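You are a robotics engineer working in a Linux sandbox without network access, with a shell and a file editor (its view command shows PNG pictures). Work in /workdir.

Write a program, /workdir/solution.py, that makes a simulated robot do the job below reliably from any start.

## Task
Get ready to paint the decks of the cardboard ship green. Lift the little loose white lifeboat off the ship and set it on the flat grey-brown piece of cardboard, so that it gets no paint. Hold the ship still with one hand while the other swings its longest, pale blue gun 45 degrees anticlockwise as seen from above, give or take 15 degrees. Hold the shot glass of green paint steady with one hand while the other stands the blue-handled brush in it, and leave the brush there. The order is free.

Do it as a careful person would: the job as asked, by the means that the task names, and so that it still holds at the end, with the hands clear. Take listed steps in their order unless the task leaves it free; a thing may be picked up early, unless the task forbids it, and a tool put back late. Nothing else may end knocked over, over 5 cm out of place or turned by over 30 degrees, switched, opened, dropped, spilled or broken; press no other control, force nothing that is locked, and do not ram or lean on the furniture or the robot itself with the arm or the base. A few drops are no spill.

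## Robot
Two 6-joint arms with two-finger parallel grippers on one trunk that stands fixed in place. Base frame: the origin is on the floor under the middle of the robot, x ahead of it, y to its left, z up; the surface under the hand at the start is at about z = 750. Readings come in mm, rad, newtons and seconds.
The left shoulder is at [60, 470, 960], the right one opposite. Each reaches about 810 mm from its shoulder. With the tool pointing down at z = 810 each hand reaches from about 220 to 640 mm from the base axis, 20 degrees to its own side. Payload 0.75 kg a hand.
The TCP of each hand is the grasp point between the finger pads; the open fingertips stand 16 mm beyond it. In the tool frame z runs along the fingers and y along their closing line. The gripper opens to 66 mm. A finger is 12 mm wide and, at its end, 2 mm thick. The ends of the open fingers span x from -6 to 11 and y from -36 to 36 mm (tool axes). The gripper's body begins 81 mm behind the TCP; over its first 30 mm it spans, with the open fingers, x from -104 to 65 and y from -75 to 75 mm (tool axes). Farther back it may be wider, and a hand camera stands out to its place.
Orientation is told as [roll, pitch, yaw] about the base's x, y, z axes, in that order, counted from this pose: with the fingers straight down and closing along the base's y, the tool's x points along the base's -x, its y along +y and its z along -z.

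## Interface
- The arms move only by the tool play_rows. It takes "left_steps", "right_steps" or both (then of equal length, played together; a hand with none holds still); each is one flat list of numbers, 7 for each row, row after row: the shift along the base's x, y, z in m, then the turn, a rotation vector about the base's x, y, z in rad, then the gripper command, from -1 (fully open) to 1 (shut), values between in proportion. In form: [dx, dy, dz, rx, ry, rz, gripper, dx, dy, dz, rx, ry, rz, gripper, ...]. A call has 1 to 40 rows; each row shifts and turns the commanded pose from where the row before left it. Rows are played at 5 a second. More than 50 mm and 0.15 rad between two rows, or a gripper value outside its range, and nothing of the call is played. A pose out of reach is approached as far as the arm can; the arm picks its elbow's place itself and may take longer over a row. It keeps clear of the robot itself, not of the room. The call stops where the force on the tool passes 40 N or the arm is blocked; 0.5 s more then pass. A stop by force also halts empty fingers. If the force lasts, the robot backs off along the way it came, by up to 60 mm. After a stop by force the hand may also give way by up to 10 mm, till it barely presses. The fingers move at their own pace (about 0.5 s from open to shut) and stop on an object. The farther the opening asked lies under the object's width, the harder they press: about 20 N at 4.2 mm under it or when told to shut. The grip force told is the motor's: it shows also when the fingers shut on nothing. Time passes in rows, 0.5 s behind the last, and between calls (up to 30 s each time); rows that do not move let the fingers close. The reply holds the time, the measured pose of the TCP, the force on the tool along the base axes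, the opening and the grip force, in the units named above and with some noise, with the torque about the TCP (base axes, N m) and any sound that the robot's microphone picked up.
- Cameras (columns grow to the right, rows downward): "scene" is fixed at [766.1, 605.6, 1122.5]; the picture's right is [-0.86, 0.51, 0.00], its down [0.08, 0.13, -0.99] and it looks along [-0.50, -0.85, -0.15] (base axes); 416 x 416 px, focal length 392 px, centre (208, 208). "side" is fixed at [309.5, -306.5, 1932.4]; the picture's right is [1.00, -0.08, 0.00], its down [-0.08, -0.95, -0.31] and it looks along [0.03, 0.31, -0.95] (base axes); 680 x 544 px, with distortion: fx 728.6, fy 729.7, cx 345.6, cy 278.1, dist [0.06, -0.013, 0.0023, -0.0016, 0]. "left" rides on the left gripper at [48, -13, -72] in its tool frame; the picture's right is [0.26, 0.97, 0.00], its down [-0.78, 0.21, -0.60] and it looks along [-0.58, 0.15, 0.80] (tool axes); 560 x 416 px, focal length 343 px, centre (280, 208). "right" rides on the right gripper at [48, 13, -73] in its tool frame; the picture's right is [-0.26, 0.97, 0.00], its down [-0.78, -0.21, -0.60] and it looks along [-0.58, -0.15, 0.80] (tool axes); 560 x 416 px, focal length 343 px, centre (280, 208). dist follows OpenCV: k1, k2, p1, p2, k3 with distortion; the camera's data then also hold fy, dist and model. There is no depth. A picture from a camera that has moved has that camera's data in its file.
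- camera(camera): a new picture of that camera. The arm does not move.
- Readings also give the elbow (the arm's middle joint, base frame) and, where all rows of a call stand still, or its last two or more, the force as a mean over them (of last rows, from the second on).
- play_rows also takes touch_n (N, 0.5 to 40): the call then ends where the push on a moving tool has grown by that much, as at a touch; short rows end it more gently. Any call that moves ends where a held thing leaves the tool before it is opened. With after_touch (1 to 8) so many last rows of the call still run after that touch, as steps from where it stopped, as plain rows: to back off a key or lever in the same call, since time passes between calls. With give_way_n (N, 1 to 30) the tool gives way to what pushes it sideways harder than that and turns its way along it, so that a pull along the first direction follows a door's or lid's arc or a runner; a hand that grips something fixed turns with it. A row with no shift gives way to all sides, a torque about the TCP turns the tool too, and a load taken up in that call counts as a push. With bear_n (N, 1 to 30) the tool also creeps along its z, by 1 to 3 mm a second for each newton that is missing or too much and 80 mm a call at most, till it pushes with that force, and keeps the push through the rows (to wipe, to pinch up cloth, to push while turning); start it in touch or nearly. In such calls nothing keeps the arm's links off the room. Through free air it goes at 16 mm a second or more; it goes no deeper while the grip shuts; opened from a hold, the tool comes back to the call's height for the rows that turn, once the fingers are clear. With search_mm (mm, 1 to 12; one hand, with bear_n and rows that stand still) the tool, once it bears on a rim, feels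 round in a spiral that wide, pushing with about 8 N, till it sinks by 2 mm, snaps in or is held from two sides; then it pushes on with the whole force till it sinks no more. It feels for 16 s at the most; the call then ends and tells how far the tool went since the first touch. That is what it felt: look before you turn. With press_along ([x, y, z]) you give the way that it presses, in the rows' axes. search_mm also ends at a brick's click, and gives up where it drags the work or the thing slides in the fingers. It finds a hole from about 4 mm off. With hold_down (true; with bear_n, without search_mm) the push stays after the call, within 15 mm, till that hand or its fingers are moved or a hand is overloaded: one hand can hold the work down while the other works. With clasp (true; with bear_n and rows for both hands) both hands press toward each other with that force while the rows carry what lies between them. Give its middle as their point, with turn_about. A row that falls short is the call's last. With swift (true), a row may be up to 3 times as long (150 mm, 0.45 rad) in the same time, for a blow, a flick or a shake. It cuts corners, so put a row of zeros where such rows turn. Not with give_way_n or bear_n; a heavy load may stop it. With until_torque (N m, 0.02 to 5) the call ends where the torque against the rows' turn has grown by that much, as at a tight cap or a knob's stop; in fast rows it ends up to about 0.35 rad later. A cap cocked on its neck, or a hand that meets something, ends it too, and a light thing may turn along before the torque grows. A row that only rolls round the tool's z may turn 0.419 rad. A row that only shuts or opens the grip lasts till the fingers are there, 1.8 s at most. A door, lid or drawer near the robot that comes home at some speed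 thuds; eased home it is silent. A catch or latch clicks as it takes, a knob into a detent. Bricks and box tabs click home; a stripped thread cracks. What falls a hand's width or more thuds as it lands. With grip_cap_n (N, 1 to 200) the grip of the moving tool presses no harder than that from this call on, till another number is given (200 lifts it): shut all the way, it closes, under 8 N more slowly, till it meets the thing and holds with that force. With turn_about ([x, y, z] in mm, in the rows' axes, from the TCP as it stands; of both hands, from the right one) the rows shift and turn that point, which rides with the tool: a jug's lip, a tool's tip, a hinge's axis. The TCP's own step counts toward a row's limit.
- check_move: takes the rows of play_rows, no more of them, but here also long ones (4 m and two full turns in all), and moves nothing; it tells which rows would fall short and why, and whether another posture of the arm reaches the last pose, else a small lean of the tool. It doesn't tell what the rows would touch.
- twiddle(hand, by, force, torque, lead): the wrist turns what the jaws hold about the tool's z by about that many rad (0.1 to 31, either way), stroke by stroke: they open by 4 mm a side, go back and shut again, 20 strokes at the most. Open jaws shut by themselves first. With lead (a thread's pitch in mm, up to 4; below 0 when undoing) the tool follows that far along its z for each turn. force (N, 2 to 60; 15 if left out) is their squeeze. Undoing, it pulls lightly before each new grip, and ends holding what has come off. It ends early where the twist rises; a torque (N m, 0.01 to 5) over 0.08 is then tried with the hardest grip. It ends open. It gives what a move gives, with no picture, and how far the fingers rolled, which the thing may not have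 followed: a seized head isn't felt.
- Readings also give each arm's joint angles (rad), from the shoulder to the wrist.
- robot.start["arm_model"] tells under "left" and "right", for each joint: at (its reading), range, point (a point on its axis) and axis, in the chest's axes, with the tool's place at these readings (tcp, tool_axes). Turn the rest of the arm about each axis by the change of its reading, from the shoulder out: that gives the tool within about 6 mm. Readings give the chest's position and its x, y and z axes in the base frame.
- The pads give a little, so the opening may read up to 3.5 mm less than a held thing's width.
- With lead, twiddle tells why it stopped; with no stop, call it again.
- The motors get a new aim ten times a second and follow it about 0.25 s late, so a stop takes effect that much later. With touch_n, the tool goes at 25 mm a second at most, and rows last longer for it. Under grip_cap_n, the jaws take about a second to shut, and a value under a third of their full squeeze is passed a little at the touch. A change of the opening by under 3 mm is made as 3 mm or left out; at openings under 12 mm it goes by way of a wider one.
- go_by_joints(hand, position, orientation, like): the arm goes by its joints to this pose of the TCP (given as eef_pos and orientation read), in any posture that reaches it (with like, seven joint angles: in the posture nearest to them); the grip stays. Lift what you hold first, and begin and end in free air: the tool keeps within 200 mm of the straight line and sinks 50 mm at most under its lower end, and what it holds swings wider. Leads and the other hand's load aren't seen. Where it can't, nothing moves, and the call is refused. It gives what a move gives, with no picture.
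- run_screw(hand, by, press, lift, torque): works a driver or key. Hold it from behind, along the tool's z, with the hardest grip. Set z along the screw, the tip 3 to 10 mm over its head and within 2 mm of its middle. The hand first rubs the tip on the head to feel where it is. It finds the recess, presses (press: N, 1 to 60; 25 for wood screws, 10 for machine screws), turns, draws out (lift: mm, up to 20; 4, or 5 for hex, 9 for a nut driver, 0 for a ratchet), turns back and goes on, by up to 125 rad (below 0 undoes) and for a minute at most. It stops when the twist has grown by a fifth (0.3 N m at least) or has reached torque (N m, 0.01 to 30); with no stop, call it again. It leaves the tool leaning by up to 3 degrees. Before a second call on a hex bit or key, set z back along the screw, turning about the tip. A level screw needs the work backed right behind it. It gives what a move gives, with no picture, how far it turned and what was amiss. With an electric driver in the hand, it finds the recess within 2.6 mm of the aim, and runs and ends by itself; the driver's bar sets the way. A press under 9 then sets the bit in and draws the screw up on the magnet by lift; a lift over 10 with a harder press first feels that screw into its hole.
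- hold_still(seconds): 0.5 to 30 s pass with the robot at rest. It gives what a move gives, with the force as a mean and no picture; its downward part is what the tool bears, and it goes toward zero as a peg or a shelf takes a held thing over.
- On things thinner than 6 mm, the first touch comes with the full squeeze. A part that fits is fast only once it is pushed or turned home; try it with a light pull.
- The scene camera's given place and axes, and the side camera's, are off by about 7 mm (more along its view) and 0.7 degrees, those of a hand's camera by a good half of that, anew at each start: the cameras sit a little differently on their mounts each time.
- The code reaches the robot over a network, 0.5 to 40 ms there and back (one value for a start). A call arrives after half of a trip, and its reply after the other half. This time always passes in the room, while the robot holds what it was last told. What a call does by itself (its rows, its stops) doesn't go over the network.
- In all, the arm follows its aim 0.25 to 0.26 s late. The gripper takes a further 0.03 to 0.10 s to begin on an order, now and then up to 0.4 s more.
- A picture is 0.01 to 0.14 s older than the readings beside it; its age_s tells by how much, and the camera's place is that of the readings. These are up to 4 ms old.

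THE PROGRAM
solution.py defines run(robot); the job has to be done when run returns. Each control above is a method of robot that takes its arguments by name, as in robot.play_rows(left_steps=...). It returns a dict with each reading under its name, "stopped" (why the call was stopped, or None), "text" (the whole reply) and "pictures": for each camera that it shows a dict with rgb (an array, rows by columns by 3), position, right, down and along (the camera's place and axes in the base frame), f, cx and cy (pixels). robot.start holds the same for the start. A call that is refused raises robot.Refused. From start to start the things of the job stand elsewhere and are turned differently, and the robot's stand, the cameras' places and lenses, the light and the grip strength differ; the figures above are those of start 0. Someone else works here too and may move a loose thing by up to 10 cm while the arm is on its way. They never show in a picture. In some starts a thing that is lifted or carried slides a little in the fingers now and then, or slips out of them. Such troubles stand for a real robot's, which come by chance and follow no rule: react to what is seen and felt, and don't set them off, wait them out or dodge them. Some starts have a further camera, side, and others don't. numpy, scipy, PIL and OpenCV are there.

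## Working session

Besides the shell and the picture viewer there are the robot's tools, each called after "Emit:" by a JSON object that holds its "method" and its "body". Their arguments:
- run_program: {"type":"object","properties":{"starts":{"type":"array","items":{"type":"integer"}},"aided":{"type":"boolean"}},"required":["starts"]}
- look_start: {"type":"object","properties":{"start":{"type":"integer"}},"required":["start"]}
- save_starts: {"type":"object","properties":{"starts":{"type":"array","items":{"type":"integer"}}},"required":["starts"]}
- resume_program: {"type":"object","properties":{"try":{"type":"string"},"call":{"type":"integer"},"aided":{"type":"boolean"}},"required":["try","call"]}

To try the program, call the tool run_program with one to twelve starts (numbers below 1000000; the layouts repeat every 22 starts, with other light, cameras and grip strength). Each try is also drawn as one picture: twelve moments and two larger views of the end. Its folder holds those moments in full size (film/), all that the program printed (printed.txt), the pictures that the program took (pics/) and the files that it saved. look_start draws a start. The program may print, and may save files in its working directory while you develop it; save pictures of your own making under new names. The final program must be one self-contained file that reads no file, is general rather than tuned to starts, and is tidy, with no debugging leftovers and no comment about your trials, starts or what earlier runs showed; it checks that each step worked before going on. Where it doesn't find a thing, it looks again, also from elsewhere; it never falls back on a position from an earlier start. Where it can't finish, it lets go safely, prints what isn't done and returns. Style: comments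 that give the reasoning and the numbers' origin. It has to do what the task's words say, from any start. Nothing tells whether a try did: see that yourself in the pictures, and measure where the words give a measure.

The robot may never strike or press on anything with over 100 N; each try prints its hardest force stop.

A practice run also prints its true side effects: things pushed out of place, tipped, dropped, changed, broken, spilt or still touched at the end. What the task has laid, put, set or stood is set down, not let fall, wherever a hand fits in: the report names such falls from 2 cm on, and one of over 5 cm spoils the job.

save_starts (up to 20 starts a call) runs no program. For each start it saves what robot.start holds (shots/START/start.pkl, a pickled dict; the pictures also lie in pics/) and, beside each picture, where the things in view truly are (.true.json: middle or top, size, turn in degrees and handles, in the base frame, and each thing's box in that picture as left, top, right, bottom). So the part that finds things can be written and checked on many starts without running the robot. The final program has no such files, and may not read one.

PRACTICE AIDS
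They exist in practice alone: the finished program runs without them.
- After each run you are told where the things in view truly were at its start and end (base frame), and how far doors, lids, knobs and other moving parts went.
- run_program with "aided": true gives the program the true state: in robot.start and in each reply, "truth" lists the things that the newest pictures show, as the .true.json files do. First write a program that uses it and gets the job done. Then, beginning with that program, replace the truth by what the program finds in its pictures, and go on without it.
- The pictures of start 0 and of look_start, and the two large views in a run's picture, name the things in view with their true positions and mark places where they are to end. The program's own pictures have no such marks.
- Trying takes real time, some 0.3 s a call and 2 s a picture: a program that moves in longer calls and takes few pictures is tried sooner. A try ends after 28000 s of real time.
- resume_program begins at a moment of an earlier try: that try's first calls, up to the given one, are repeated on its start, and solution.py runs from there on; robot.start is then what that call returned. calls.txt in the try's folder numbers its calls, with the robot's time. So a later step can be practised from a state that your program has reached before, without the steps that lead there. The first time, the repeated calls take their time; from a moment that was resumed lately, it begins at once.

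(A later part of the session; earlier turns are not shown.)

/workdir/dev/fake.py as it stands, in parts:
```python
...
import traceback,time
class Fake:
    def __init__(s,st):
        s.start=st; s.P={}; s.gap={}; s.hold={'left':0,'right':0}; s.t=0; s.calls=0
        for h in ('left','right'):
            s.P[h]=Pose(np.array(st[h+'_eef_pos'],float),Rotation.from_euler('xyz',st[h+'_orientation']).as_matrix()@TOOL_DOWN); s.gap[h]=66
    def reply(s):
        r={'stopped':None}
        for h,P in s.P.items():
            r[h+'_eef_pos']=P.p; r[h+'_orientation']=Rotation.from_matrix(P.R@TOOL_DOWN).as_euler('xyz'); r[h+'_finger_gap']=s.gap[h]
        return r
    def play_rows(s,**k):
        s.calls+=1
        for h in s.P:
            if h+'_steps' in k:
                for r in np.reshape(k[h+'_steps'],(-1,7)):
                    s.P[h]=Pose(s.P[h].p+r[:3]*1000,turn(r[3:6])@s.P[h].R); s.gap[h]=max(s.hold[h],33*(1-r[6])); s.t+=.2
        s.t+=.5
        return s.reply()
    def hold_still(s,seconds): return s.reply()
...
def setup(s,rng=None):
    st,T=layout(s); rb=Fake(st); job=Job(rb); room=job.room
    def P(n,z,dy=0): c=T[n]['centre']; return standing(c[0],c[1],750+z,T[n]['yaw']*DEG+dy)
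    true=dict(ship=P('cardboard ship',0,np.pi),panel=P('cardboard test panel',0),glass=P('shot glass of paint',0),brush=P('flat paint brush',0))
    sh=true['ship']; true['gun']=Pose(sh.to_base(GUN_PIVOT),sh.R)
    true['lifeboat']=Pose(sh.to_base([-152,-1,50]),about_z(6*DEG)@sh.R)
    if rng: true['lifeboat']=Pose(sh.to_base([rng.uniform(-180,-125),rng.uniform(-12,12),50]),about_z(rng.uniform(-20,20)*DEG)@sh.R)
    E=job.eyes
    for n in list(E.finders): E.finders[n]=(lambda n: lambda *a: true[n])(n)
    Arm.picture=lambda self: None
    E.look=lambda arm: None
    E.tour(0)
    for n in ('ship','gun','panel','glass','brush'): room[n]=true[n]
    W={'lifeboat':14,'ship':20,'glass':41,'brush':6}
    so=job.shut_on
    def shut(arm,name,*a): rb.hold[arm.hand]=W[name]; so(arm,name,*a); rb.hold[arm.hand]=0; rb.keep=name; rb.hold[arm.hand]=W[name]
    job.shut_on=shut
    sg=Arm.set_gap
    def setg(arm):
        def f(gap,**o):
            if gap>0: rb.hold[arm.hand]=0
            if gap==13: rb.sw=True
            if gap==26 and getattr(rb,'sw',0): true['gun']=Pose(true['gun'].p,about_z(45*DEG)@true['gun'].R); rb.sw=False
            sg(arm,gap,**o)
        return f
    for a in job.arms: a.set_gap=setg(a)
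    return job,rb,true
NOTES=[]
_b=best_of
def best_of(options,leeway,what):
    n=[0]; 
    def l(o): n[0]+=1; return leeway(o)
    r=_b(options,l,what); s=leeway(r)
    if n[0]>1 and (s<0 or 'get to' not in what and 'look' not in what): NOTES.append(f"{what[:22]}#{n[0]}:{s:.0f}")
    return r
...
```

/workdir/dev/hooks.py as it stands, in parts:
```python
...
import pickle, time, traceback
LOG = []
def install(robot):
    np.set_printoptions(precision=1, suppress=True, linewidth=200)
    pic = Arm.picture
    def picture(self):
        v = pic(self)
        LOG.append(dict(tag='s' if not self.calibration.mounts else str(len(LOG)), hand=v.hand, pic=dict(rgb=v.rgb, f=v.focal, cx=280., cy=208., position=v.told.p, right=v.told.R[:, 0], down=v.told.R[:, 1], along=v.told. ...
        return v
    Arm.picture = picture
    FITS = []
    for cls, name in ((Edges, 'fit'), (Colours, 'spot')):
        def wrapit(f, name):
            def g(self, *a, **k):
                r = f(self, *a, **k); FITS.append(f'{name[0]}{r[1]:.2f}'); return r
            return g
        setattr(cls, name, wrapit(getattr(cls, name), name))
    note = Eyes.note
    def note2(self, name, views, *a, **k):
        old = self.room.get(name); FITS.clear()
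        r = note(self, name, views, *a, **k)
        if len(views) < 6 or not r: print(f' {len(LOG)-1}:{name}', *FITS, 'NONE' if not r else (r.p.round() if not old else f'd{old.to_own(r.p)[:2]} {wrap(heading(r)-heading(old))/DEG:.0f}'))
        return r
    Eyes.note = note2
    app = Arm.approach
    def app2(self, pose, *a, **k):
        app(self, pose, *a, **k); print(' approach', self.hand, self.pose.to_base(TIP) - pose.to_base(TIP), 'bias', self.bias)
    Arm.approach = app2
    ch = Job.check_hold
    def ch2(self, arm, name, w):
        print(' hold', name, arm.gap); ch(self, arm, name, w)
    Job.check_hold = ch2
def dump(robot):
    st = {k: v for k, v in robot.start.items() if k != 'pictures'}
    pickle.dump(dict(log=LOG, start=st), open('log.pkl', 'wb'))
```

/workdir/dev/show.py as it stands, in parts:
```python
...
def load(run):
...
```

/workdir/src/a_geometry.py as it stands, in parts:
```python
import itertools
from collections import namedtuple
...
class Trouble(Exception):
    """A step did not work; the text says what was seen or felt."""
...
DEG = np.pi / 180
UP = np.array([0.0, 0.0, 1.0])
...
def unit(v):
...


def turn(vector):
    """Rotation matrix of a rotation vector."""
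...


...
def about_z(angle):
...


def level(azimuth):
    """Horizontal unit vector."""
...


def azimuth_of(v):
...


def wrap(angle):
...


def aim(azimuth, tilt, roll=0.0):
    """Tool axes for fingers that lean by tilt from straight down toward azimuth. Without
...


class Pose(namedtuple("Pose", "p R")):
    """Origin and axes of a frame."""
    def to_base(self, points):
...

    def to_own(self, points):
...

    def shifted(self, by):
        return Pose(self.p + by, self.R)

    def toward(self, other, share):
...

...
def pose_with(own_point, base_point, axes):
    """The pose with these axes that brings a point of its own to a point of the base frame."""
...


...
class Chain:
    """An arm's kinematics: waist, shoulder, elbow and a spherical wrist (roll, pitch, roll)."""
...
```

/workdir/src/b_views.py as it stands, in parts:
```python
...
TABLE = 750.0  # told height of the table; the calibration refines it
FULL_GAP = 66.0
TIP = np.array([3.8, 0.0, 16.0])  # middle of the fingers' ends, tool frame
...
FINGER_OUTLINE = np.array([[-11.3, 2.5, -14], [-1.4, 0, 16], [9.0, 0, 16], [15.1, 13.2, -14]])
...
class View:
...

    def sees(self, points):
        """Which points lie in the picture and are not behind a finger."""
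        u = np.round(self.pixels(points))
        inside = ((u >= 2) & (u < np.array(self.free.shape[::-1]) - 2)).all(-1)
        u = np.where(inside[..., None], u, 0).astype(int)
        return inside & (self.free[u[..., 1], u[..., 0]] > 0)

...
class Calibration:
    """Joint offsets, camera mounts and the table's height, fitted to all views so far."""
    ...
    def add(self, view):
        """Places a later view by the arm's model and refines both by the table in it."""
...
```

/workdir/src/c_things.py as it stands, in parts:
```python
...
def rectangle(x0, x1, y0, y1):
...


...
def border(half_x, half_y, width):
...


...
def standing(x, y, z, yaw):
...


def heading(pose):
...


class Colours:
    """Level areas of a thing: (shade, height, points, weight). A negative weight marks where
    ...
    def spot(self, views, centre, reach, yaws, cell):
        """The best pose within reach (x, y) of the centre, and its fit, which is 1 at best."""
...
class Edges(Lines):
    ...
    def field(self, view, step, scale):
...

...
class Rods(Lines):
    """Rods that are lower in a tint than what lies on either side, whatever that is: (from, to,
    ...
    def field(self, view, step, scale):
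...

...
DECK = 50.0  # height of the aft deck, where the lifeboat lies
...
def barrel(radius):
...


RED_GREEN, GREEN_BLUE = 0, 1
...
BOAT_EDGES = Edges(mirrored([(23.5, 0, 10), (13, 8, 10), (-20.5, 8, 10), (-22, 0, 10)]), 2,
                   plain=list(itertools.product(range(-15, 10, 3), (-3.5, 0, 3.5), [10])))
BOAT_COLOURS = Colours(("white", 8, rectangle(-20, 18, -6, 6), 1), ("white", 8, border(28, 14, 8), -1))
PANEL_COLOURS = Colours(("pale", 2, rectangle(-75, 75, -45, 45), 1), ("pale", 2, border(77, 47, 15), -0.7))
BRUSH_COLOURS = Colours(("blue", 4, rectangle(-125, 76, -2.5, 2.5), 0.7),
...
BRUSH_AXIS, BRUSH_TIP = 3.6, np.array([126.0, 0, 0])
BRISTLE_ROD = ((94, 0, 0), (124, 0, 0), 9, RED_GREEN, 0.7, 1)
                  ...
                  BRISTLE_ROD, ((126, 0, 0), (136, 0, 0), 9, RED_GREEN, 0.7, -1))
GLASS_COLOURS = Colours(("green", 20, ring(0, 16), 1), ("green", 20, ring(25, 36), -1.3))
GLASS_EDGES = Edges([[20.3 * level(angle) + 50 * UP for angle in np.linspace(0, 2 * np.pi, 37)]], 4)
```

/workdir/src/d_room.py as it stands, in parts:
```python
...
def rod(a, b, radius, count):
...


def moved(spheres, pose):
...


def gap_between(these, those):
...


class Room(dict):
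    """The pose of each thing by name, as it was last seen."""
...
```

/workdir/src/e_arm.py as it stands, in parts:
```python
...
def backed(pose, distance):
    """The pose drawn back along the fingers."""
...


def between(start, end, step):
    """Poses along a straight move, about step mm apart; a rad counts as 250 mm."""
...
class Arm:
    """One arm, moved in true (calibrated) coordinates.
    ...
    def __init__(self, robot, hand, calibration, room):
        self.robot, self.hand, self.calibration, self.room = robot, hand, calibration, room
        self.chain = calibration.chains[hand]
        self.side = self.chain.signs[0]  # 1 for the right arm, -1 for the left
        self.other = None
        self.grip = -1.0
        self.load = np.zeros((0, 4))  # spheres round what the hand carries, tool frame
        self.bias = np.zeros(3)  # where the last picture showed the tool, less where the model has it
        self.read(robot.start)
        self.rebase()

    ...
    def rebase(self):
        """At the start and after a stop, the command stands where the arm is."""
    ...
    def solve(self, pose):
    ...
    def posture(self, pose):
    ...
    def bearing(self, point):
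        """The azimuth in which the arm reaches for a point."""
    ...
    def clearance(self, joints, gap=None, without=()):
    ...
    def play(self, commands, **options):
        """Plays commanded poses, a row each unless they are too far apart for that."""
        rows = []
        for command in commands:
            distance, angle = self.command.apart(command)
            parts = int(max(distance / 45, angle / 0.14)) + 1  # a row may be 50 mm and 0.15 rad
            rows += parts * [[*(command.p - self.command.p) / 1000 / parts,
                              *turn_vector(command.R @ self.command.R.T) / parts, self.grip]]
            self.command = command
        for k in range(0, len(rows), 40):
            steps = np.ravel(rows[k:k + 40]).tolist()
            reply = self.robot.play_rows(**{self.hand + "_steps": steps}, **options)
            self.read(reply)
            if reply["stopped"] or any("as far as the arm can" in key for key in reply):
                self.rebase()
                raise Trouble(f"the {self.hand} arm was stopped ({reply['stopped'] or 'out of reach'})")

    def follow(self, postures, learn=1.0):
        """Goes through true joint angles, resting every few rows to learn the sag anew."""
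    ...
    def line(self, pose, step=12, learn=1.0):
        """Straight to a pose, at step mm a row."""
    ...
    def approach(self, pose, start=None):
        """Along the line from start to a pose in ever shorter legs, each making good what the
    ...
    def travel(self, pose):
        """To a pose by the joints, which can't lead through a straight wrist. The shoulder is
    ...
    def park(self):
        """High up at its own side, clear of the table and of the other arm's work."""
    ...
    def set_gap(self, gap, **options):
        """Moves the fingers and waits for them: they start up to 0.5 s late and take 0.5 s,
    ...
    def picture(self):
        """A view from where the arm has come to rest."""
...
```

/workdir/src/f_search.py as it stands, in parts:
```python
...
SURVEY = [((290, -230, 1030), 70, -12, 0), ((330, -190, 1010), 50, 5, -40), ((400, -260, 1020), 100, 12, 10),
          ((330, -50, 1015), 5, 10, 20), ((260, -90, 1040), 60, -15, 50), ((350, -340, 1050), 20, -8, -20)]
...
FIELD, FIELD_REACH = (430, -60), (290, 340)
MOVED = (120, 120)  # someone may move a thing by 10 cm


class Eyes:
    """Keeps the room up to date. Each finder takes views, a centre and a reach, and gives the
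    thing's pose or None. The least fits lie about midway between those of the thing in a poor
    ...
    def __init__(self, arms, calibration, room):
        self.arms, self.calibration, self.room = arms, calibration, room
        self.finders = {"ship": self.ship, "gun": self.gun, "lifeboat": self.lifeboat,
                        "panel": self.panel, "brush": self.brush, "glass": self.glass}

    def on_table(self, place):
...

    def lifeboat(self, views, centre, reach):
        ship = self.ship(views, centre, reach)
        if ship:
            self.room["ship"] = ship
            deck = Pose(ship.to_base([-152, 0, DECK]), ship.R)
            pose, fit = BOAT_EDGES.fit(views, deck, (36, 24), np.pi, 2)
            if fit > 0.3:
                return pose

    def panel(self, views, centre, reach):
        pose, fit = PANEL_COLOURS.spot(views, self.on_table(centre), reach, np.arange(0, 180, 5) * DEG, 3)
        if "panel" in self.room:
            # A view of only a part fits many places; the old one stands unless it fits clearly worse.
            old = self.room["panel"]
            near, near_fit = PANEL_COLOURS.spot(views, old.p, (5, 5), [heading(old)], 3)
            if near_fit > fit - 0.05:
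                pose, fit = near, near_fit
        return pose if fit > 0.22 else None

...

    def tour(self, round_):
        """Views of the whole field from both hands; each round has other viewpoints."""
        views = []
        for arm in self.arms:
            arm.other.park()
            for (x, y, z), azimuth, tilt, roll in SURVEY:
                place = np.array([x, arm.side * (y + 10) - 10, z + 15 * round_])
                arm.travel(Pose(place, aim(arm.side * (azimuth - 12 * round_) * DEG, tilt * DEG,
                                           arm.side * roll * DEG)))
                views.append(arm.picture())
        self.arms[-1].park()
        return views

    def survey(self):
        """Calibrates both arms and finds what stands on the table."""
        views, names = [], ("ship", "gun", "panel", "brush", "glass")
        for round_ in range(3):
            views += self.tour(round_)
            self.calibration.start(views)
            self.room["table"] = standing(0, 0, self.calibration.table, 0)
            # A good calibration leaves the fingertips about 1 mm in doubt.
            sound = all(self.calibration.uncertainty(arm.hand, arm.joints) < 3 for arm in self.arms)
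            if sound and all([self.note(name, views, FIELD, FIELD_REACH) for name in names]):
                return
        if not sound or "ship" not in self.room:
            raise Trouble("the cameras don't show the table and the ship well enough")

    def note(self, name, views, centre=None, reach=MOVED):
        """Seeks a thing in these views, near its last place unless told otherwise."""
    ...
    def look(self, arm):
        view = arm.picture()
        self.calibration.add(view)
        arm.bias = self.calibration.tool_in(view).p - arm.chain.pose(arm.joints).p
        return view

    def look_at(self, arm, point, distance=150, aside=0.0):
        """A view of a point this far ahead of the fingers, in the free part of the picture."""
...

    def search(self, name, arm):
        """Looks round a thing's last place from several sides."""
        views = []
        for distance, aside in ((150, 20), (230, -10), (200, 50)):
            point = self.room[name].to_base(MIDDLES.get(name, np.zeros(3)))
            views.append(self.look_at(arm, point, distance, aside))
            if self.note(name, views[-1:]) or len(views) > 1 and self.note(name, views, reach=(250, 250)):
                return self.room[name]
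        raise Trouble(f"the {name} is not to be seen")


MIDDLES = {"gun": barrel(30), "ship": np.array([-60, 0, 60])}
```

View /workdir/view/a.png

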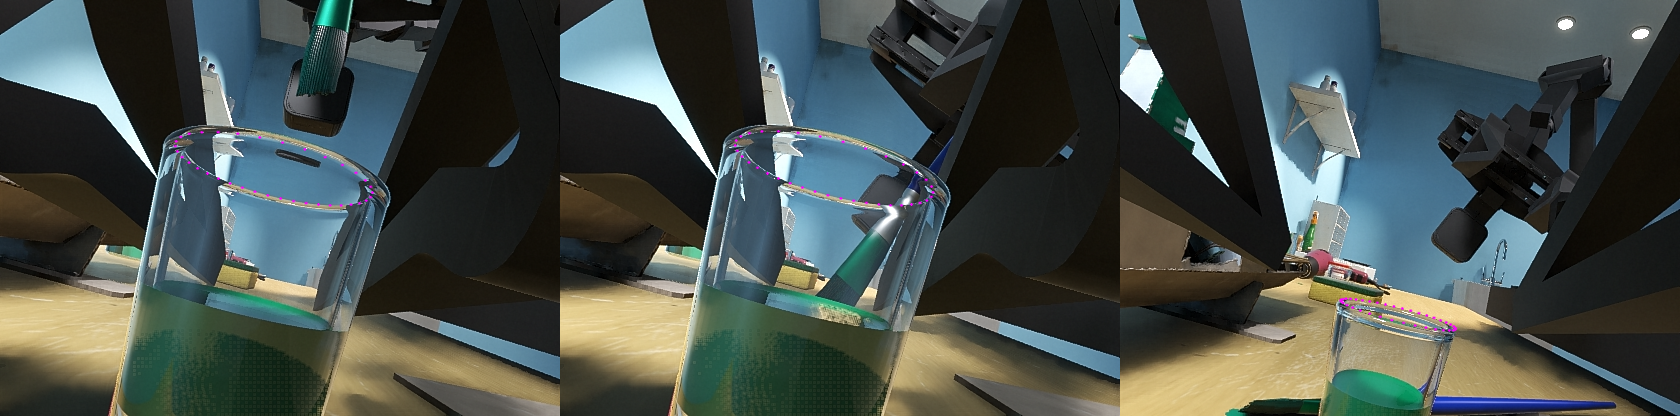

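```bash
cd /workdir && python - <<'E'
p='src/f_search.py'; s=open(p).read()
old=s[s.index('    def lifeboat(self'):s.index('    def panel(self')]
new='''    def lifeboat(self, views, centre, reach):
        """On the aft deck, on the panel, or fallen somewhere on the table."""
        def places():
            deck = self.room["ship"].to_base([-152, 0, DECK])
            if any(view.sees(deck) for view in views) and self.note("ship", views):
                ship = self.room["ship"]
                yield Pose(ship.to_base([-152, 0, DECK]), ship.R), (40, 24)
            if "panel" in self.room:
                yield self.room["panel"].shifted(PANEL * UP), (66, 40)
            yield BOAT_COLOURS.spot(views, self.on_table(centre), reach, np.arange(0, 180, 10) * DEG, 2)[0], (6, 6)

        for middle, extent in places():
            pose, fit = BOAT_EDGES.fit(views, middle, extent, np.pi, 2)
            if fit > 0.33:
                return pose

'''
s=s.replace(old,new)
old=s[s.index('    def tour(self'):s.index('    def survey(self')]
new='''    def tour(self, arm, round_):
        """Brings the hand to each of the survey's viewpoints; each round has other ones."""
        for (x, y, z), azimuth, tilt, roll in SURVEY:
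            place = np.array([x, arm.side * (y + 10) - 10, z + 15 * round_])
            arm.travel(Pose(place, aim(arm.side * (azimuth - 12 * round_) * DEG, tilt * DEG, arm.side * roll * DEG)))
            yield

'''
s=s.replace(old,new)
s=s.replace('''            views += self.tour(round_)
''','''            for arm in self.arms:
                arm.other.park()
                views += [arm.picture() for _ in self.tour(arm, round_)]
            self.arms[-1].park()
''')
old=s[s.index('    def search(self'):]
new='''    def search(self, name, arm):
        """Looks round a thing's last place from several sides, and then over the whole field."""
        views = []
        if name in self.room:
            point, distance = SIGHTS[name]
            for farther, aside in ((1, 15), (1.4, -15), (1.2, 50)):
                views.append(self.look_at(arm, self.room[name].to_base(point), farther * distance, aside))
                if self.note(name, views[-1:]) or len(views) > 1 and self.note(name, views, reach=(250, 250)):
                    return self.room[name]
        views += [self.look(arm) for _ in self.tour(arm, 0)]
        if not self.note(name, views, FIELD, FIELD_REACH):
            raise Trouble(f"the {name} is not to be seen")
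        return self.room[name]
'''
s=s.replace(old,new)
s=s.replace('''MOVED = (120, 120)  # someone may move a thing by 10 cm
''','''MOVED = (120, 120)  # someone may move a thing by 10 cm
# The point of each thing to look at, and from how far all that is needed of it is in the picture.
SIGHTS = {"ship": ((-70, 0, 70), 170), "gun": (barrel(45), 150), "lifeboat": ((0, 0, 0), 140),
          "panel": ((0, 0, 0), 170), "brush": ((60, 0, 0), 190), "glass": ((0, 0, 25), 150)}
''')
open(p,'w').write(s)

p='src/c_things.py'; s=open(p).read()
s=s.replace('PANEL_COLOURS = Colours(("pale", 2, rectangle(-75, 75, -45, 45), 1), ("pale", 2, border(77, 47, 15), -0.7))','PANEL = 2.0  # its thickness\nPANEL_COLOURS = Colours(("pale", PANEL, rectangle(-75, 75, -45, 45), 1), ("pale", PANEL, border(77, 47, 15), -0.7))')
s=s.replace("GLASS_COLOURS =","""HELD_BRUSH_RODS = Rods(((30, 0, 0), (76, 0, 0), 7.2, GREEN_BLUE, 0.9, 1), ((76, 0, 0), (88, 0, 0), 7.2, GREEN_BLUE, 0.9, -1),
                       BRISTLE_ROD, ((126, 0, 0), (136, 0, 0), 9, RED_GREEN, 0.7, -1))
GLASS_COLOURS =""")
open(p,'w').write(s)

p='src/b_views.py'; s=open(p).read()
s=s.replace('''    def sees(self, points):''','''    def seen_by(self, frame):
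        """The same view, with its camera's pose counted in another frame."""
        view = copy.copy(self)
        view.camera = frame.relate(self.camera)
        return view

    def sees(self, points):''')
open(p,'w').write(s)
p='src/a_geometry.py'; s=open(p).read()
s=s.replace("import itertools","import copy\nimport itertools")
s=s.replace('''    def shifted(self, by):''','''    def carry(self, own):
        """The pose in the base frame of a frame that is fixed in this one."""
        return Pose(self.to_base(own.p), self.R @ own.R)

    def relate(self, other):
        """The pose of another frame in this one."""
        return Pose(self.to_own(other.p), self.R.T @ other.R)

    def shifted(self, by):''')
open(p,'w').write(s)
p='src/e_arm.py'; s=open(p).read()
s=s.replace('''            reply = self.robot.play_rows(**{self.hand + "_steps": steps}, **options)
''','''            try:
                reply = self.robot.play_rows(**{self.hand + "_steps": steps}, **options)
            except self.robot.Refused as refusal:
                self.rebase()
                raise Trouble(f"a move of the {self.hand} arm was refused ({refusal})")
''')
s=s.replace("""        self.bias = np""","""        self.source = None  # the pose in which it picked that up
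        self.bias = np""")
open(p,'w').write(s)
E
cat > src/g_job.py <<'E'


# --------------------------------------------------------------------------------------
# The job.
# --------------------------------------------------------------------------------------

STANDOFF = 35.0  # the last look is from this far: near, but the fingers are still clear
GENTLE, FIRM = 10.0, 200.0  # grip forces (N): for cardboard and glass, and no limit
# What the fingers read when they hold each thing; their pads give up to 3.5 mm.
WIDTHS = {"lifeboat": (8, 20), "ship": (16, 28), "brush": (3, 10), "glass": (35, 45)}


def low_grasp(point, axes, height):
    """The pose whose fingertips are centred over a point, their low corners this far above it."""
    pose = pose_with(TIP, point, axes)
    corners = pose.to_base(FINGER_OUTLINE[1:3])
    return pose.shifted((point[2] + height - corners[:, 2].min()) * UP)


def straight_in(pose):
    """A way in along the fingers: where the hand takes its last look, and where it ends."""
    return backed(pose, STANDOFF), pose


class Job:
    def __init__(self, robot):
        calibration = Calibration({hand: Chain(robot.start, hand) for hand in ("right", "left")})
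        self.room = Room(table=standing(0, 0, TABLE, 0), stand=standing(0, 0, TABLE, 0))
        self.arms = self.right, self.left = [Arm(robot, hand, calibration, self.room)
                                             for hand in calibration.chains]
        self.right.other, self.left.other = self.left, self.right
        self.eyes = Eyes(self.arms, calibration, self.room)
        self.gun_goal = None

    def close_in(self, arm, name, plan, gap):
        """Brings the fingers round a thing, on the way in that plan gives for where it is. The
        thing may have been moved meanwhile, so the hand looks again from close by."""
        for _ in range(5):
            lookout, pose = plan()
            arm.set_gap(FULL_GAP)
            arm.travel(backed(lookout, STANDOFF))
            arm.line(lookout, step=6)
            seen = self.eyes.note(name, [self.eyes.look(arm)])
            if seen:
                start, end = plan()
                distance, angle = end.apart(pose)
                if distance < 8 and angle < 8 * DEG:
                    arm.set_gap(gap)
                    arm.approach(end, start)
                    return
            arm.line(backed(lookout, STANDOFF))
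            if not seen:
                self.eyes.search(name, arm)
        raise Trouble(f"the {name} is never where it was seen before")

    def room_for(self, arm, way, gap, without=()):
        """The leeway of close_in on this way in."""
        lookout, pose = way
        return min(arm.leeway([pose, pose.toward(lookout, 0.5)], gap, without),
                   arm.leeway([lookout], FULL_GAP, without, 5),
                   arm.leeway([backed(lookout, STANDOFF)], FULL_GAP, without, 15))

    def shut_on(self, arm, name, force):
        arm.set_gap(0, grip_cap_n=force)
        self.check_hold(arm, name)

    def check_hold(self, arm, name):
        if not WIDTHS[name][0] < arm.gap < WIDTHS[name][1]:
            raise Trouble(f"the {arm.hand} fingers are {arm.gap:.0f} mm apart, so they don't hold the {name}")

    def release(self, arm, gap):
        arm.set_gap(gap)
        arm.load = arm.load[:0]
        arm.line(backed(arm.pose, 2 * STANDOFF), step=6)

    # ---- The lifeboat ----

    BOAT_GAP = 28.0  # 6 mm to spare on each side, and narrow enough to fit beside the ship's rail

    def boat_grasp(self):
        """Across the boat, the fingers leaning toward the bow so that the hand clears the mast."""
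        arm, boat = self.right, self.room["lifeboat"]
        along = heading(boat)
        along += np.pi * (np.cos(along - arm.bearing(boat.p) - 30 * DEG) < 0)
        ways = (straight_in(low_grasp(boat.p + shift * level(along), aim(along + flip, tilt * DEG), 2))
                for flip in (0, np.pi) for shift in (0, -6, 6, -12, 12) for tilt in (25, 35, 15, 45, 0))
        return best_of(ways, lambda way: self.room_for(arm, way, self.BOAT_GAP), "to grasp the lifeboat")

    def boat_place(self, grasp, boat):
        """The hand's pose with the boat on the panel, as near its middle as there is room for."""
        arm, panel = self.right, self.room["panel"]
        swing = arm.bearing(panel.p) - arm.bearing(grasp.p)
        spots = sorted(itertools.product((0, 20, -20, 35, -35), (0, 12, -12)), key=np.linalg.norm)
        poses = (pose_with(grasp.to_own(boat.p), panel.to_base([x, y, PANEL + 1]), about_z(swing + more * DEG) @ grasp.R)
                 for x, y in spots for more in (0, -15, 15, -30, 30, -45, 45))

        def leeway(pose):
            return arm.leeway([pose, pose.shifted(20 * UP), backed(pose, 2 * STANDOFF)], self.BOAT_GAP, ["table"], 12)

        return best_of(poses, leeway, "to set the lifeboat down")

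    def carry_low(self, arm, end):
        """Sideways off the ship, then down and on close over the table, round what is in the way."""
        start = arm.pose
        onward, margin = azimuth_of(end.p - start.p), min(12, arm.clearance(arm.joints) - 1)

        def routes():
            for rise, distance, veer in itertools.product((0, 60), (0, 90, 130, 180), (0, 30, -30, 60, -60, 90)):
                out = start.shifted(distance * level(onward + veer * DEG))
                yield [start, out, out.shifted((end.p[2] + rise - out.p[2]) * UP), end.shifted(rise * UP), end]

        def leeway(route):
            return arm.leeway([pose for a, b in zip(route, route[1:]) for pose in between(a, b, 20)], margin=margin)

        route = best_of(routes(), leeway, "to carry the lifeboat")
        for a, b in zip(route, route[1:]):
            if max(a.apart(b)) > 0.01:
                arm.line(b, step=14)

    def boat_is_on_panel(self):
        boat = self.eyes.search("lifeboat", self.right)
        if boat.p[2] > self.room["table"].p[2] + DECK / 2 or not self.eyes.note("panel", [self.eyes.last]):
            return False
        ends = self.room["panel"].to_own(boat.to_base([(-22, 0, 0), (22, 0, 0)]))
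        return (np.abs(ends[:, :2]) < [67, 37]).all()  # 8 mm inside the panel's edges

    def move_lifeboat(self):
        arm = self.right
        if "panel" not in self.room:
            self.eyes.search("panel", arm)
        if self.boat_is_on_panel():
            return
        self.close_in(arm, "lifeboat", self.boat_grasp, self.BOAT_GAP)
        self.shut_on(arm, "lifeboat", GENTLE)
        grasp, boat = arm.pose, self.room["lifeboat"]
        arm.source, arm.load = grasp, moved(rod((-17, 0, 6), (17, 0, 6), 6, 4), grasp.relate(boat))
        try:
            arm.line(backed(grasp, 8).shifted(10 * UP), step=4)
            for _ in range(4):
                place, panel = self.boat_place(grasp, boat), self.room["panel"]
                self.carry_low(arm, place.shifted(20 * UP))
                self.eyes.note("panel", [self.eyes.look(arm)])
                if panel.apart(self.room["panel"])[0] < 15:
                    break
            self.check_hold(arm, "lifeboat")
            arm.approach(place)
        finally:  # set down or lost, it is to be sought under the hand
            self.room["lifeboat"] = standing(*self.eyes.on_table(arm.pose.p), 0)
        self.release(arm, self.BOAT_GAP)
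        arm.set_gap(FULL_GAP)
        if not self.boat_is_on_panel():
            raise Trouble("the lifeboat is not seen to lie within the cardboard's edges")

    # ---- The gun ----

    TOWER_GAP = 44.0  # the tower is 22 mm wide
    BARREL_GAPS = 26.0, 13.0  # to go round the barrel, and to push it without squeezing it

    def gun_angle(self):
        return wrap(heading(self.room["gun"]) - heading(self.room["ship"]))

    def tower_grasp(self):
        """From astern round the tower, between the bridge (105 mm up) and the platform (147)."""
        ship = self.room["ship"]
        ways = (straight_in(pose_with(np.array([2, 0, 5]), ship.to_base([-11, 1.2, 125]),
                                      aim(heading(ship) - skew * DEG, tilt * DEG)))
                for skew in (0, 4, 8) for tilt in (65, 60, 70))
        return best_of(ways, lambda way: self.room_for(self.right, way, self.TOWER_GAP), "to hold the ship")

    def straddle(self, angle, axes):
        """The pose with the barrel, were it turned on by an angle, 10 mm deep between the fingers
        and 20 mm from its muzzle. Of the axes only the roll changes, to keep the fingers along it."""
        gun = self.room["gun"].carry(standing(0, 0, 0, angle))
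        across = unit(np.cross(gun.R @ (barrel(1) - barrel(0)), axes[:, 2]))
        across *= np.sign(across @ axes[:, 1])
        return pose_with(TIP - [0, 0, 10], gun.to_base(barrel(55)), np.c_[np.cross(across, axes[:, 2]), across, axes[:, 2]])

    def push_barrel(self):
        arm, (wide, narrow) = self.left, self.BARREL_GAPS
        angle = self.gun_goal - self.gun_angle()
        facing = heading(self.room["gun"]) + angle / 2 + np.pi

        def leeway(axes):
            return min(self.room_for(arm, straight_in(self.straddle(share * angle, axes)), wide, ["gun"])
                       for share in (0, 0.5, 1))

        axes = best_of((aim(facing + more * DEG, tilt * DEG) for more in (0, 10, 20, 30, 40) for tilt in (35, 45, 52)),
                       leeway, "to swing the gun")
        self.close_in(arm, "gun", lambda: straight_in(self.straddle(0, axes)), wide)
        arm.set_gap(narrow)
        angle = self.gun_goal - self.gun_angle()
        arc = np.linspace(0, angle + np.sign(angle) * 3 * DEG, 14)[1:]  # 3 degrees go into the fingers' play
        try:
            arm.follow([arm.posture(self.straddle(part, axes)) for part in arc], learn=0.7)
        finally:
            self.room["gun"] = self.room["gun"].carry(standing(0, 0, 0, angle))
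        self.release(arm, wide)
        arm.set_gap(FULL_GAP)

    def swing_gun(self):
        if self.gun_goal is None:
            if "gun" not in self.room:
                self.eyes.search("gun", self.left)
            self.gun_goal = self.gun_angle() + 45 * DEG
        self.eyes.search("ship", self.right)
        self.close_in(self.right, "ship", self.tower_grasp, self.TOWER_GAP)
        self.shut_on(self.right, "ship", GENTLE)
        for _ in range(3):
            self.push_barrel()
            self.eyes.search("gun", self.left)
            if abs(self.gun_goal - self.gun_angle()) < 7 * DEG:  # half of what is allowed
                self.release(self.right, self.TOWER_GAP)
                return
        raise Trouble(f"the gun is still {abs(self.gun_goal - self.gun_angle()) / DEG:.0f} degrees off")

    # ---- The brush ----

    BRUSH_GAP = 30.0

    def brush_grasp(self):
        """Like a pen, near its balance point: the fingers lean toward the bristles."""
        brush = self.room["brush"]
        ways = (straight_in(low_grasp(brush.to_base([along, 0, -BRUSH_AXIS]), aim(heading(brush), tilt * DEG), 0.8))
                for along in (10, -10, 30, -35, 45) for tilt in (25, 32, 18, 10))
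        return best_of(ways, lambda way: self.room_for(self.right, way, self.BRUSH_GAP, ["brush"]), "to grasp the brush")

    def glass_grasp(self, azimuth, tilt):
        """From the side, so that the mouth stays free. The last look is a steeper one: from the
        rim's own height there is no telling how far away the glass is."""
        middle = self.room["glass"].to_base([0, 0, 34])
        return (pose_with(np.array([-5, 0, 55]), middle, aim(azimuth, 32 * DEG)),
                pose_with(np.array([3, 0, 4]), middle, aim(azimuth, tilt)))

    def dip_poses(self, held, spin, toward):
        """The right hand's poses with the brush over the glass, upright in it, and leaning."""
        upright = np.c_[-UP, np.cross(level(spin), -UP), level(spin)]
        poses = []
        for back, height, lean in ((0, 72, 0), (0, 20, 0), (6, 9, 26 * DEG)):
            axes = turn(lean * np.cross(UP, level(toward))) @ upright @ held.R.T
            tip = self.room["glass"].p - back * level(toward) + height * UP
            poses.append(pose_with(held.to_base(BRUSH_TIP), tip, axes))
        return poses

    def dip_plan(self, held):
        """Directions for both hands that leave them the most room."""
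        right, left, glass = self.right, self.left, self.room["glass"]
        apart = ["glass", "table", "other arm"]
        holds = []
        for more, tilt in itertools.product(range(-60, 61, 15), (64, 56)):
            direction = left.bearing(glass.p) + more * DEG, tilt * DEG
            lookout, pose = self.glass_grasp(*direction)
            spare = left.leeway([pose, pose.toward(lookout, 0.5), lookout, backed(pose, 2 * STANDOFF)], FULL_GAP, apart)
            if spare > 0:
                holds.append((spare, direction, left.spheres(left.solve(pose), FULL_GAP)))
        best, most = None, 0
        for spin, side in itertools.product(np.arange(0, 360, 10) * DEG, (0, np.pi)):
            poses = self.dip_poses(held, spin, spin + side)
            spare = right.leeway(poses + [backed(poses[-1], 2 * STANDOFF)], 44, apart)
            if spare > most:
                spheres = np.concatenate([right.spheres(right.solve(pose), 44) for pose in poses])
                spheres = spheres[np.linalg.norm(spheres[:, :3] - glass.p, axis=1) > 100]
                for hold_spare, direction, hold in holds:
                    least = min(spare, hold_spare, gap_between(spheres, hold))
                    if least > most:
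                        best, most = ((spin, spin + side), direction), least
        if best is None:
            raise Trouble("there is no room to stand the brush in the glass")
        return best

    def pick_up_brush(self):
        """Returns the brush's pose in the hand, its z along the fingers' closing line."""
        arm = self.right
        self.eyes.search("brush", arm)
        self.close_in(arm, "brush", self.brush_grasp, self.BRUSH_GAP)
        self.shut_on(arm, "brush", FIRM)
        arm.source, lying = arm.pose, arm.pose.relate(self.room.pop("brush"))
        along = unit(lying.R[:, 0] * [1, 0, 1])
        held = Pose(lying.p * [1, 0, 1], np.c_[along, np.cross([0, 1, 0], along), [0, 1, 0]])
        arm.load = moved(rod((-124, 0, 0), (123, 0, 0), 4, 20), held)
        self.eyes.look(arm)
        arm.line(arm.source.shifted(60 * UP), step=6)
        self.check_hold(arm, "brush")
        self.eyes.look(arm)
        return held

    def hold_glass(self, direction):
        arm = self.left
        self.close_in(arm, "glass", lambda: self.glass_grasp(*direction), FULL_GAP)
        self.shut_on(arm, "glass", GENTLE)
        # The fingers have drawn the glass midway between them.
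        glass, across = self.room["glass"], arm.pose.R[:, 1] * [1, 1, 0]
        self.room["glass"] = glass.shifted(across * (across @ (arm.pose.p - glass.p)))

    def check_brush(self, held, over):
        """Where the brush is in the hand now; it may have slid. The left camera sees the bristles
        over the glass, and seeing them at two places tells how far away they are."""
        right, views = self.right, []
        for aside in (12, -12):
            right.line(over.shifted(aside * self.left.pose.R[:, 1]), step=6)
            own = self.eyes.look(right)
            views.append(self.eyes.look(self.left).seen_by(right.pose))
        found, fit = HELD_BRUSH_RODS.fit(views + [own.seen_by(right.pose)], held, (15, 0), 12 * DEG, 1.5)
        print(" in hand", held.to_own(found.to_base(BRUSH_TIP)) - BRUSH_TIP, round(fit, 2))
        return held

    def stand_brush(self):
        right, left = self.right, self.left
        left.park()
        held = self.pick_up_brush()
        dip, direction = self.dip_plan(held)
        self.hold_glass(direction)
        over = self.dip_poses(held, *dip)[0]
        right.travel(over.shifted(30 * UP))
        held = self.check_brush(held, over)
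        over, inside, leaning = self.dip_poses(held, *dip)
        right.line(over, step=6)
        right.approach(inside, over)
        right.approach(leaning)
        self.eyes.look(left)
        self.room["brush"] = leaning.carry(held)
        for gap in (14, 20, 27, 35):
            right.set_gap(gap)
        self.eyes.look(left)
        self.release(right, 44)
        right.set_gap(FULL_GAP)
        self.eyes.look(left)
        self.eyes.look(right)
        self.release(left, FULL_GAP)
        self.eyes.look(left)

    # ---- All of it ----

    def let_go(self, arm):
        """After trouble: lays back what the hand still carries, opens it and withdraws it."""
        if len(arm.load) and 3 < arm.gap < 20:
            arm.line(arm.pose.shifted(60 * UP))
            arm.travel(arm.source.shifted(40 * UP))
            arm.approach(arm.source)
        arm.load = arm.load[:0]
        if arm.grip > -1 or arm.clearance(arm.joints) < 10:
            self.release(arm, min(arm.gap + 20, FULL_GAP))
        arm.set_gap(FULL_GAP)

    def attempt(self, step, times):
        """Whether the step worked at one of so many tries."""
        for _ in range(times):
            try:
                step()
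                return True
            except Trouble as trouble:
                print("Trouble:", trouble)
                for arm in self.arms:
                    try:
                        self.let_go(arm)
                    except Trouble as more:
                        print("Trouble in letting go:", more)
        return False

    def work(self):
        """Returns what is not done. The brush comes last, as it stands high and is easily knocked."""
        steps = {"the lifeboat is not on the cardboard": self.move_lifeboat,
                 "the gun is not swung by 45 degrees": self.swing_gun,
                 "the brush does not stand in the glass": self.stand_brush}
        if self.attempt(self.eyes.survey, 2):
            ship = self.room["ship"]
            self.room["lifeboat"] = Pose(ship.to_base([-152, 0, DECK]), ship.R)
            steps = {what: step for what, step in steps.items() if not self.attempt(step, 4)}
        for arm in self.arms:
            self.attempt(arm.park, 2)
        return list(steps)


def run(robot):
    undone = Job(robot).work()
    print("Not done: " + "; ".join(undone) + "." if undone else "All three steps are done and checked.")
E
python - <<'E'
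p='/workdir/src/f_search.py'; s=open(p).read()
s=s.replace("""        view = arm.picture()
        self.calibration.add(view)""","""        view = self.last = arm.picture()
        self.calibration.add(view)""")
s=s.replace("""        self.finders = {""","""        self.last = None  # the newest view
        self.finders = {""")
open(p,'w').write(s)
p='/workdir/dev/hooks.py'; s=open(p).read()
s=s.replace("def ch2(self, arm, name, w):\n        print(' hold', name, arm.gap); ch(self, arm, name, w)","def ch2(self, arm, name):\n        print(' hold', name, arm.gap); ch(self, arm, name)")
s=s.replace("LOG = []","""LOG = []; TRACE = []; OUT = open('dev.txt', 'w')
import builtins
def print(*a, **k):
    builtins.print(*a, **k, file=OUT); OUT.flush()
    if not str(a[0]).startswith(' '): builtins.print(*a, **k)""")
s=s.replace("    FITS = []","""    rd = Arm.read
    def read(self, reply):
        rd(self, reply)
        TRACE.append(dict(n=len(LOG), t=reply['time'], hand=self.hand, reading=self.reading, gap=self.gap, stopped=reply.get('stopped'), load=len(self.load), sag=getattr(self, 'sag', None), sound=[(k, reply[k]) for k in reply if 'sound' in k], truth={t['name']: t for t in reply.get('truth', []) if t['name'] in ('lifeboat', 'flat paint brush', 'shot glass of paint', 'cardboard test panel', 'cardboard ship')}))
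    Arm.read = read
    FITS = []""")
s=s.replace("((Edges, 'fit')","((Lines, 'fit')").replace("dict(log=LOG, start=st)","dict(log=LOG, start=st, trace=TRACE)")
s=s.replace("        old = self.room.get(name); FITS.clear()\n","        old = self.room.get(name)\n").replace("/DEG:.0f}'))\n","/DEG:.0f}'))\n        FITS.clear()\n")
open(p,'w').write(s)
p='/workdir/dev/fake.py'; s=open(p).read()
s=s.replace("    E.tour(0)\n","    for a in job.arms:\n        a.other.park(); list(E.tour(a,0))\n    job.left.park(); room['lifeboat']=true['lifeboat']\n    job.check_brush=lambda held,over: held\n")
s=s.replace("            if gap>0: rb.hold[arm.hand]=0\n","            if gap>0 and len(arm.load)==4: true['lifeboat']=standing(*arm.pose.p[:2],752,0)\n            if gap>0: rb.hold[arm.hand]=0\n")
s=s.replace("brush=P('flat paint brush',0)","brush=P('flat paint brush',3.6)").replace("class Fake:\n","class Fake:\n    Refused=KeyError\n")
open(p,'w').write(s)
E
cat > dev/r1.py <<'E'
real_run = run
def run(robot):
    install(robot)
    try: real_run(robot)
    except Exception: print(traceback.format_exc()[-900:])
    finally: dump(robot)
E
cd dev;  python fake.py move_lifeboat,swing_gun,stand_brush all r | cut -c1-200 | sed 's/to carry the lifeboat#[0-9]*:[0-9]*//; s/to hold the ship#3:1//'; ./build.sh r1
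```

```text
0 | 265s 153 calls cpu0.9 | to set the lifeboat do#5:15 | 
1 | 259s 148 calls cpu0.8 | 
2 | 264s 151 calls cpu0.7 | 
3 | 268s 152 calls cpu0.8 | 
4 | 271s 155 calls cpu0.9 | to grasp the lifeboat#2:2 | 
5 | 260s 148 calls cpu0.7 | 
6 | 266s 152 calls cpu0.8 | to set the lifeboat do#3:12 | 
7 | 271s 154 calls cpu1.0 | to set the lifeboat do#3:15 | 
8 | 265s 152 calls cpu0.8 | 
9 | 267s 154 calls cpu1.0 | 
10 | 271s 155 calls cpu1.1 | to grasp the lifeboat#2:2 | 
11 | 268s 151 calls cpu0.8 | 
12 | 262s 150 calls cpu0.9 | 
13 | 264s 151 calls cpu0.7 | 
14 | 267s 154 calls cpu0.9 | 
15 | 261s 150 calls cpu0.7 | 
16 | 261s 148 calls cpu0.7 | to set the lifeboat do#3:4 | 
17 | 263s 151 calls cpu0.7 | 
18 | 261s 150 calls cpu0.6 | 
19 | 264s 150 calls cpu0.7 | to set the lifeboat do#3:2 | 
20 | 265s 152 calls cpu0.9 | 
21 | 267s 153 calls cpu0.7 | 
1595 solution.py
```

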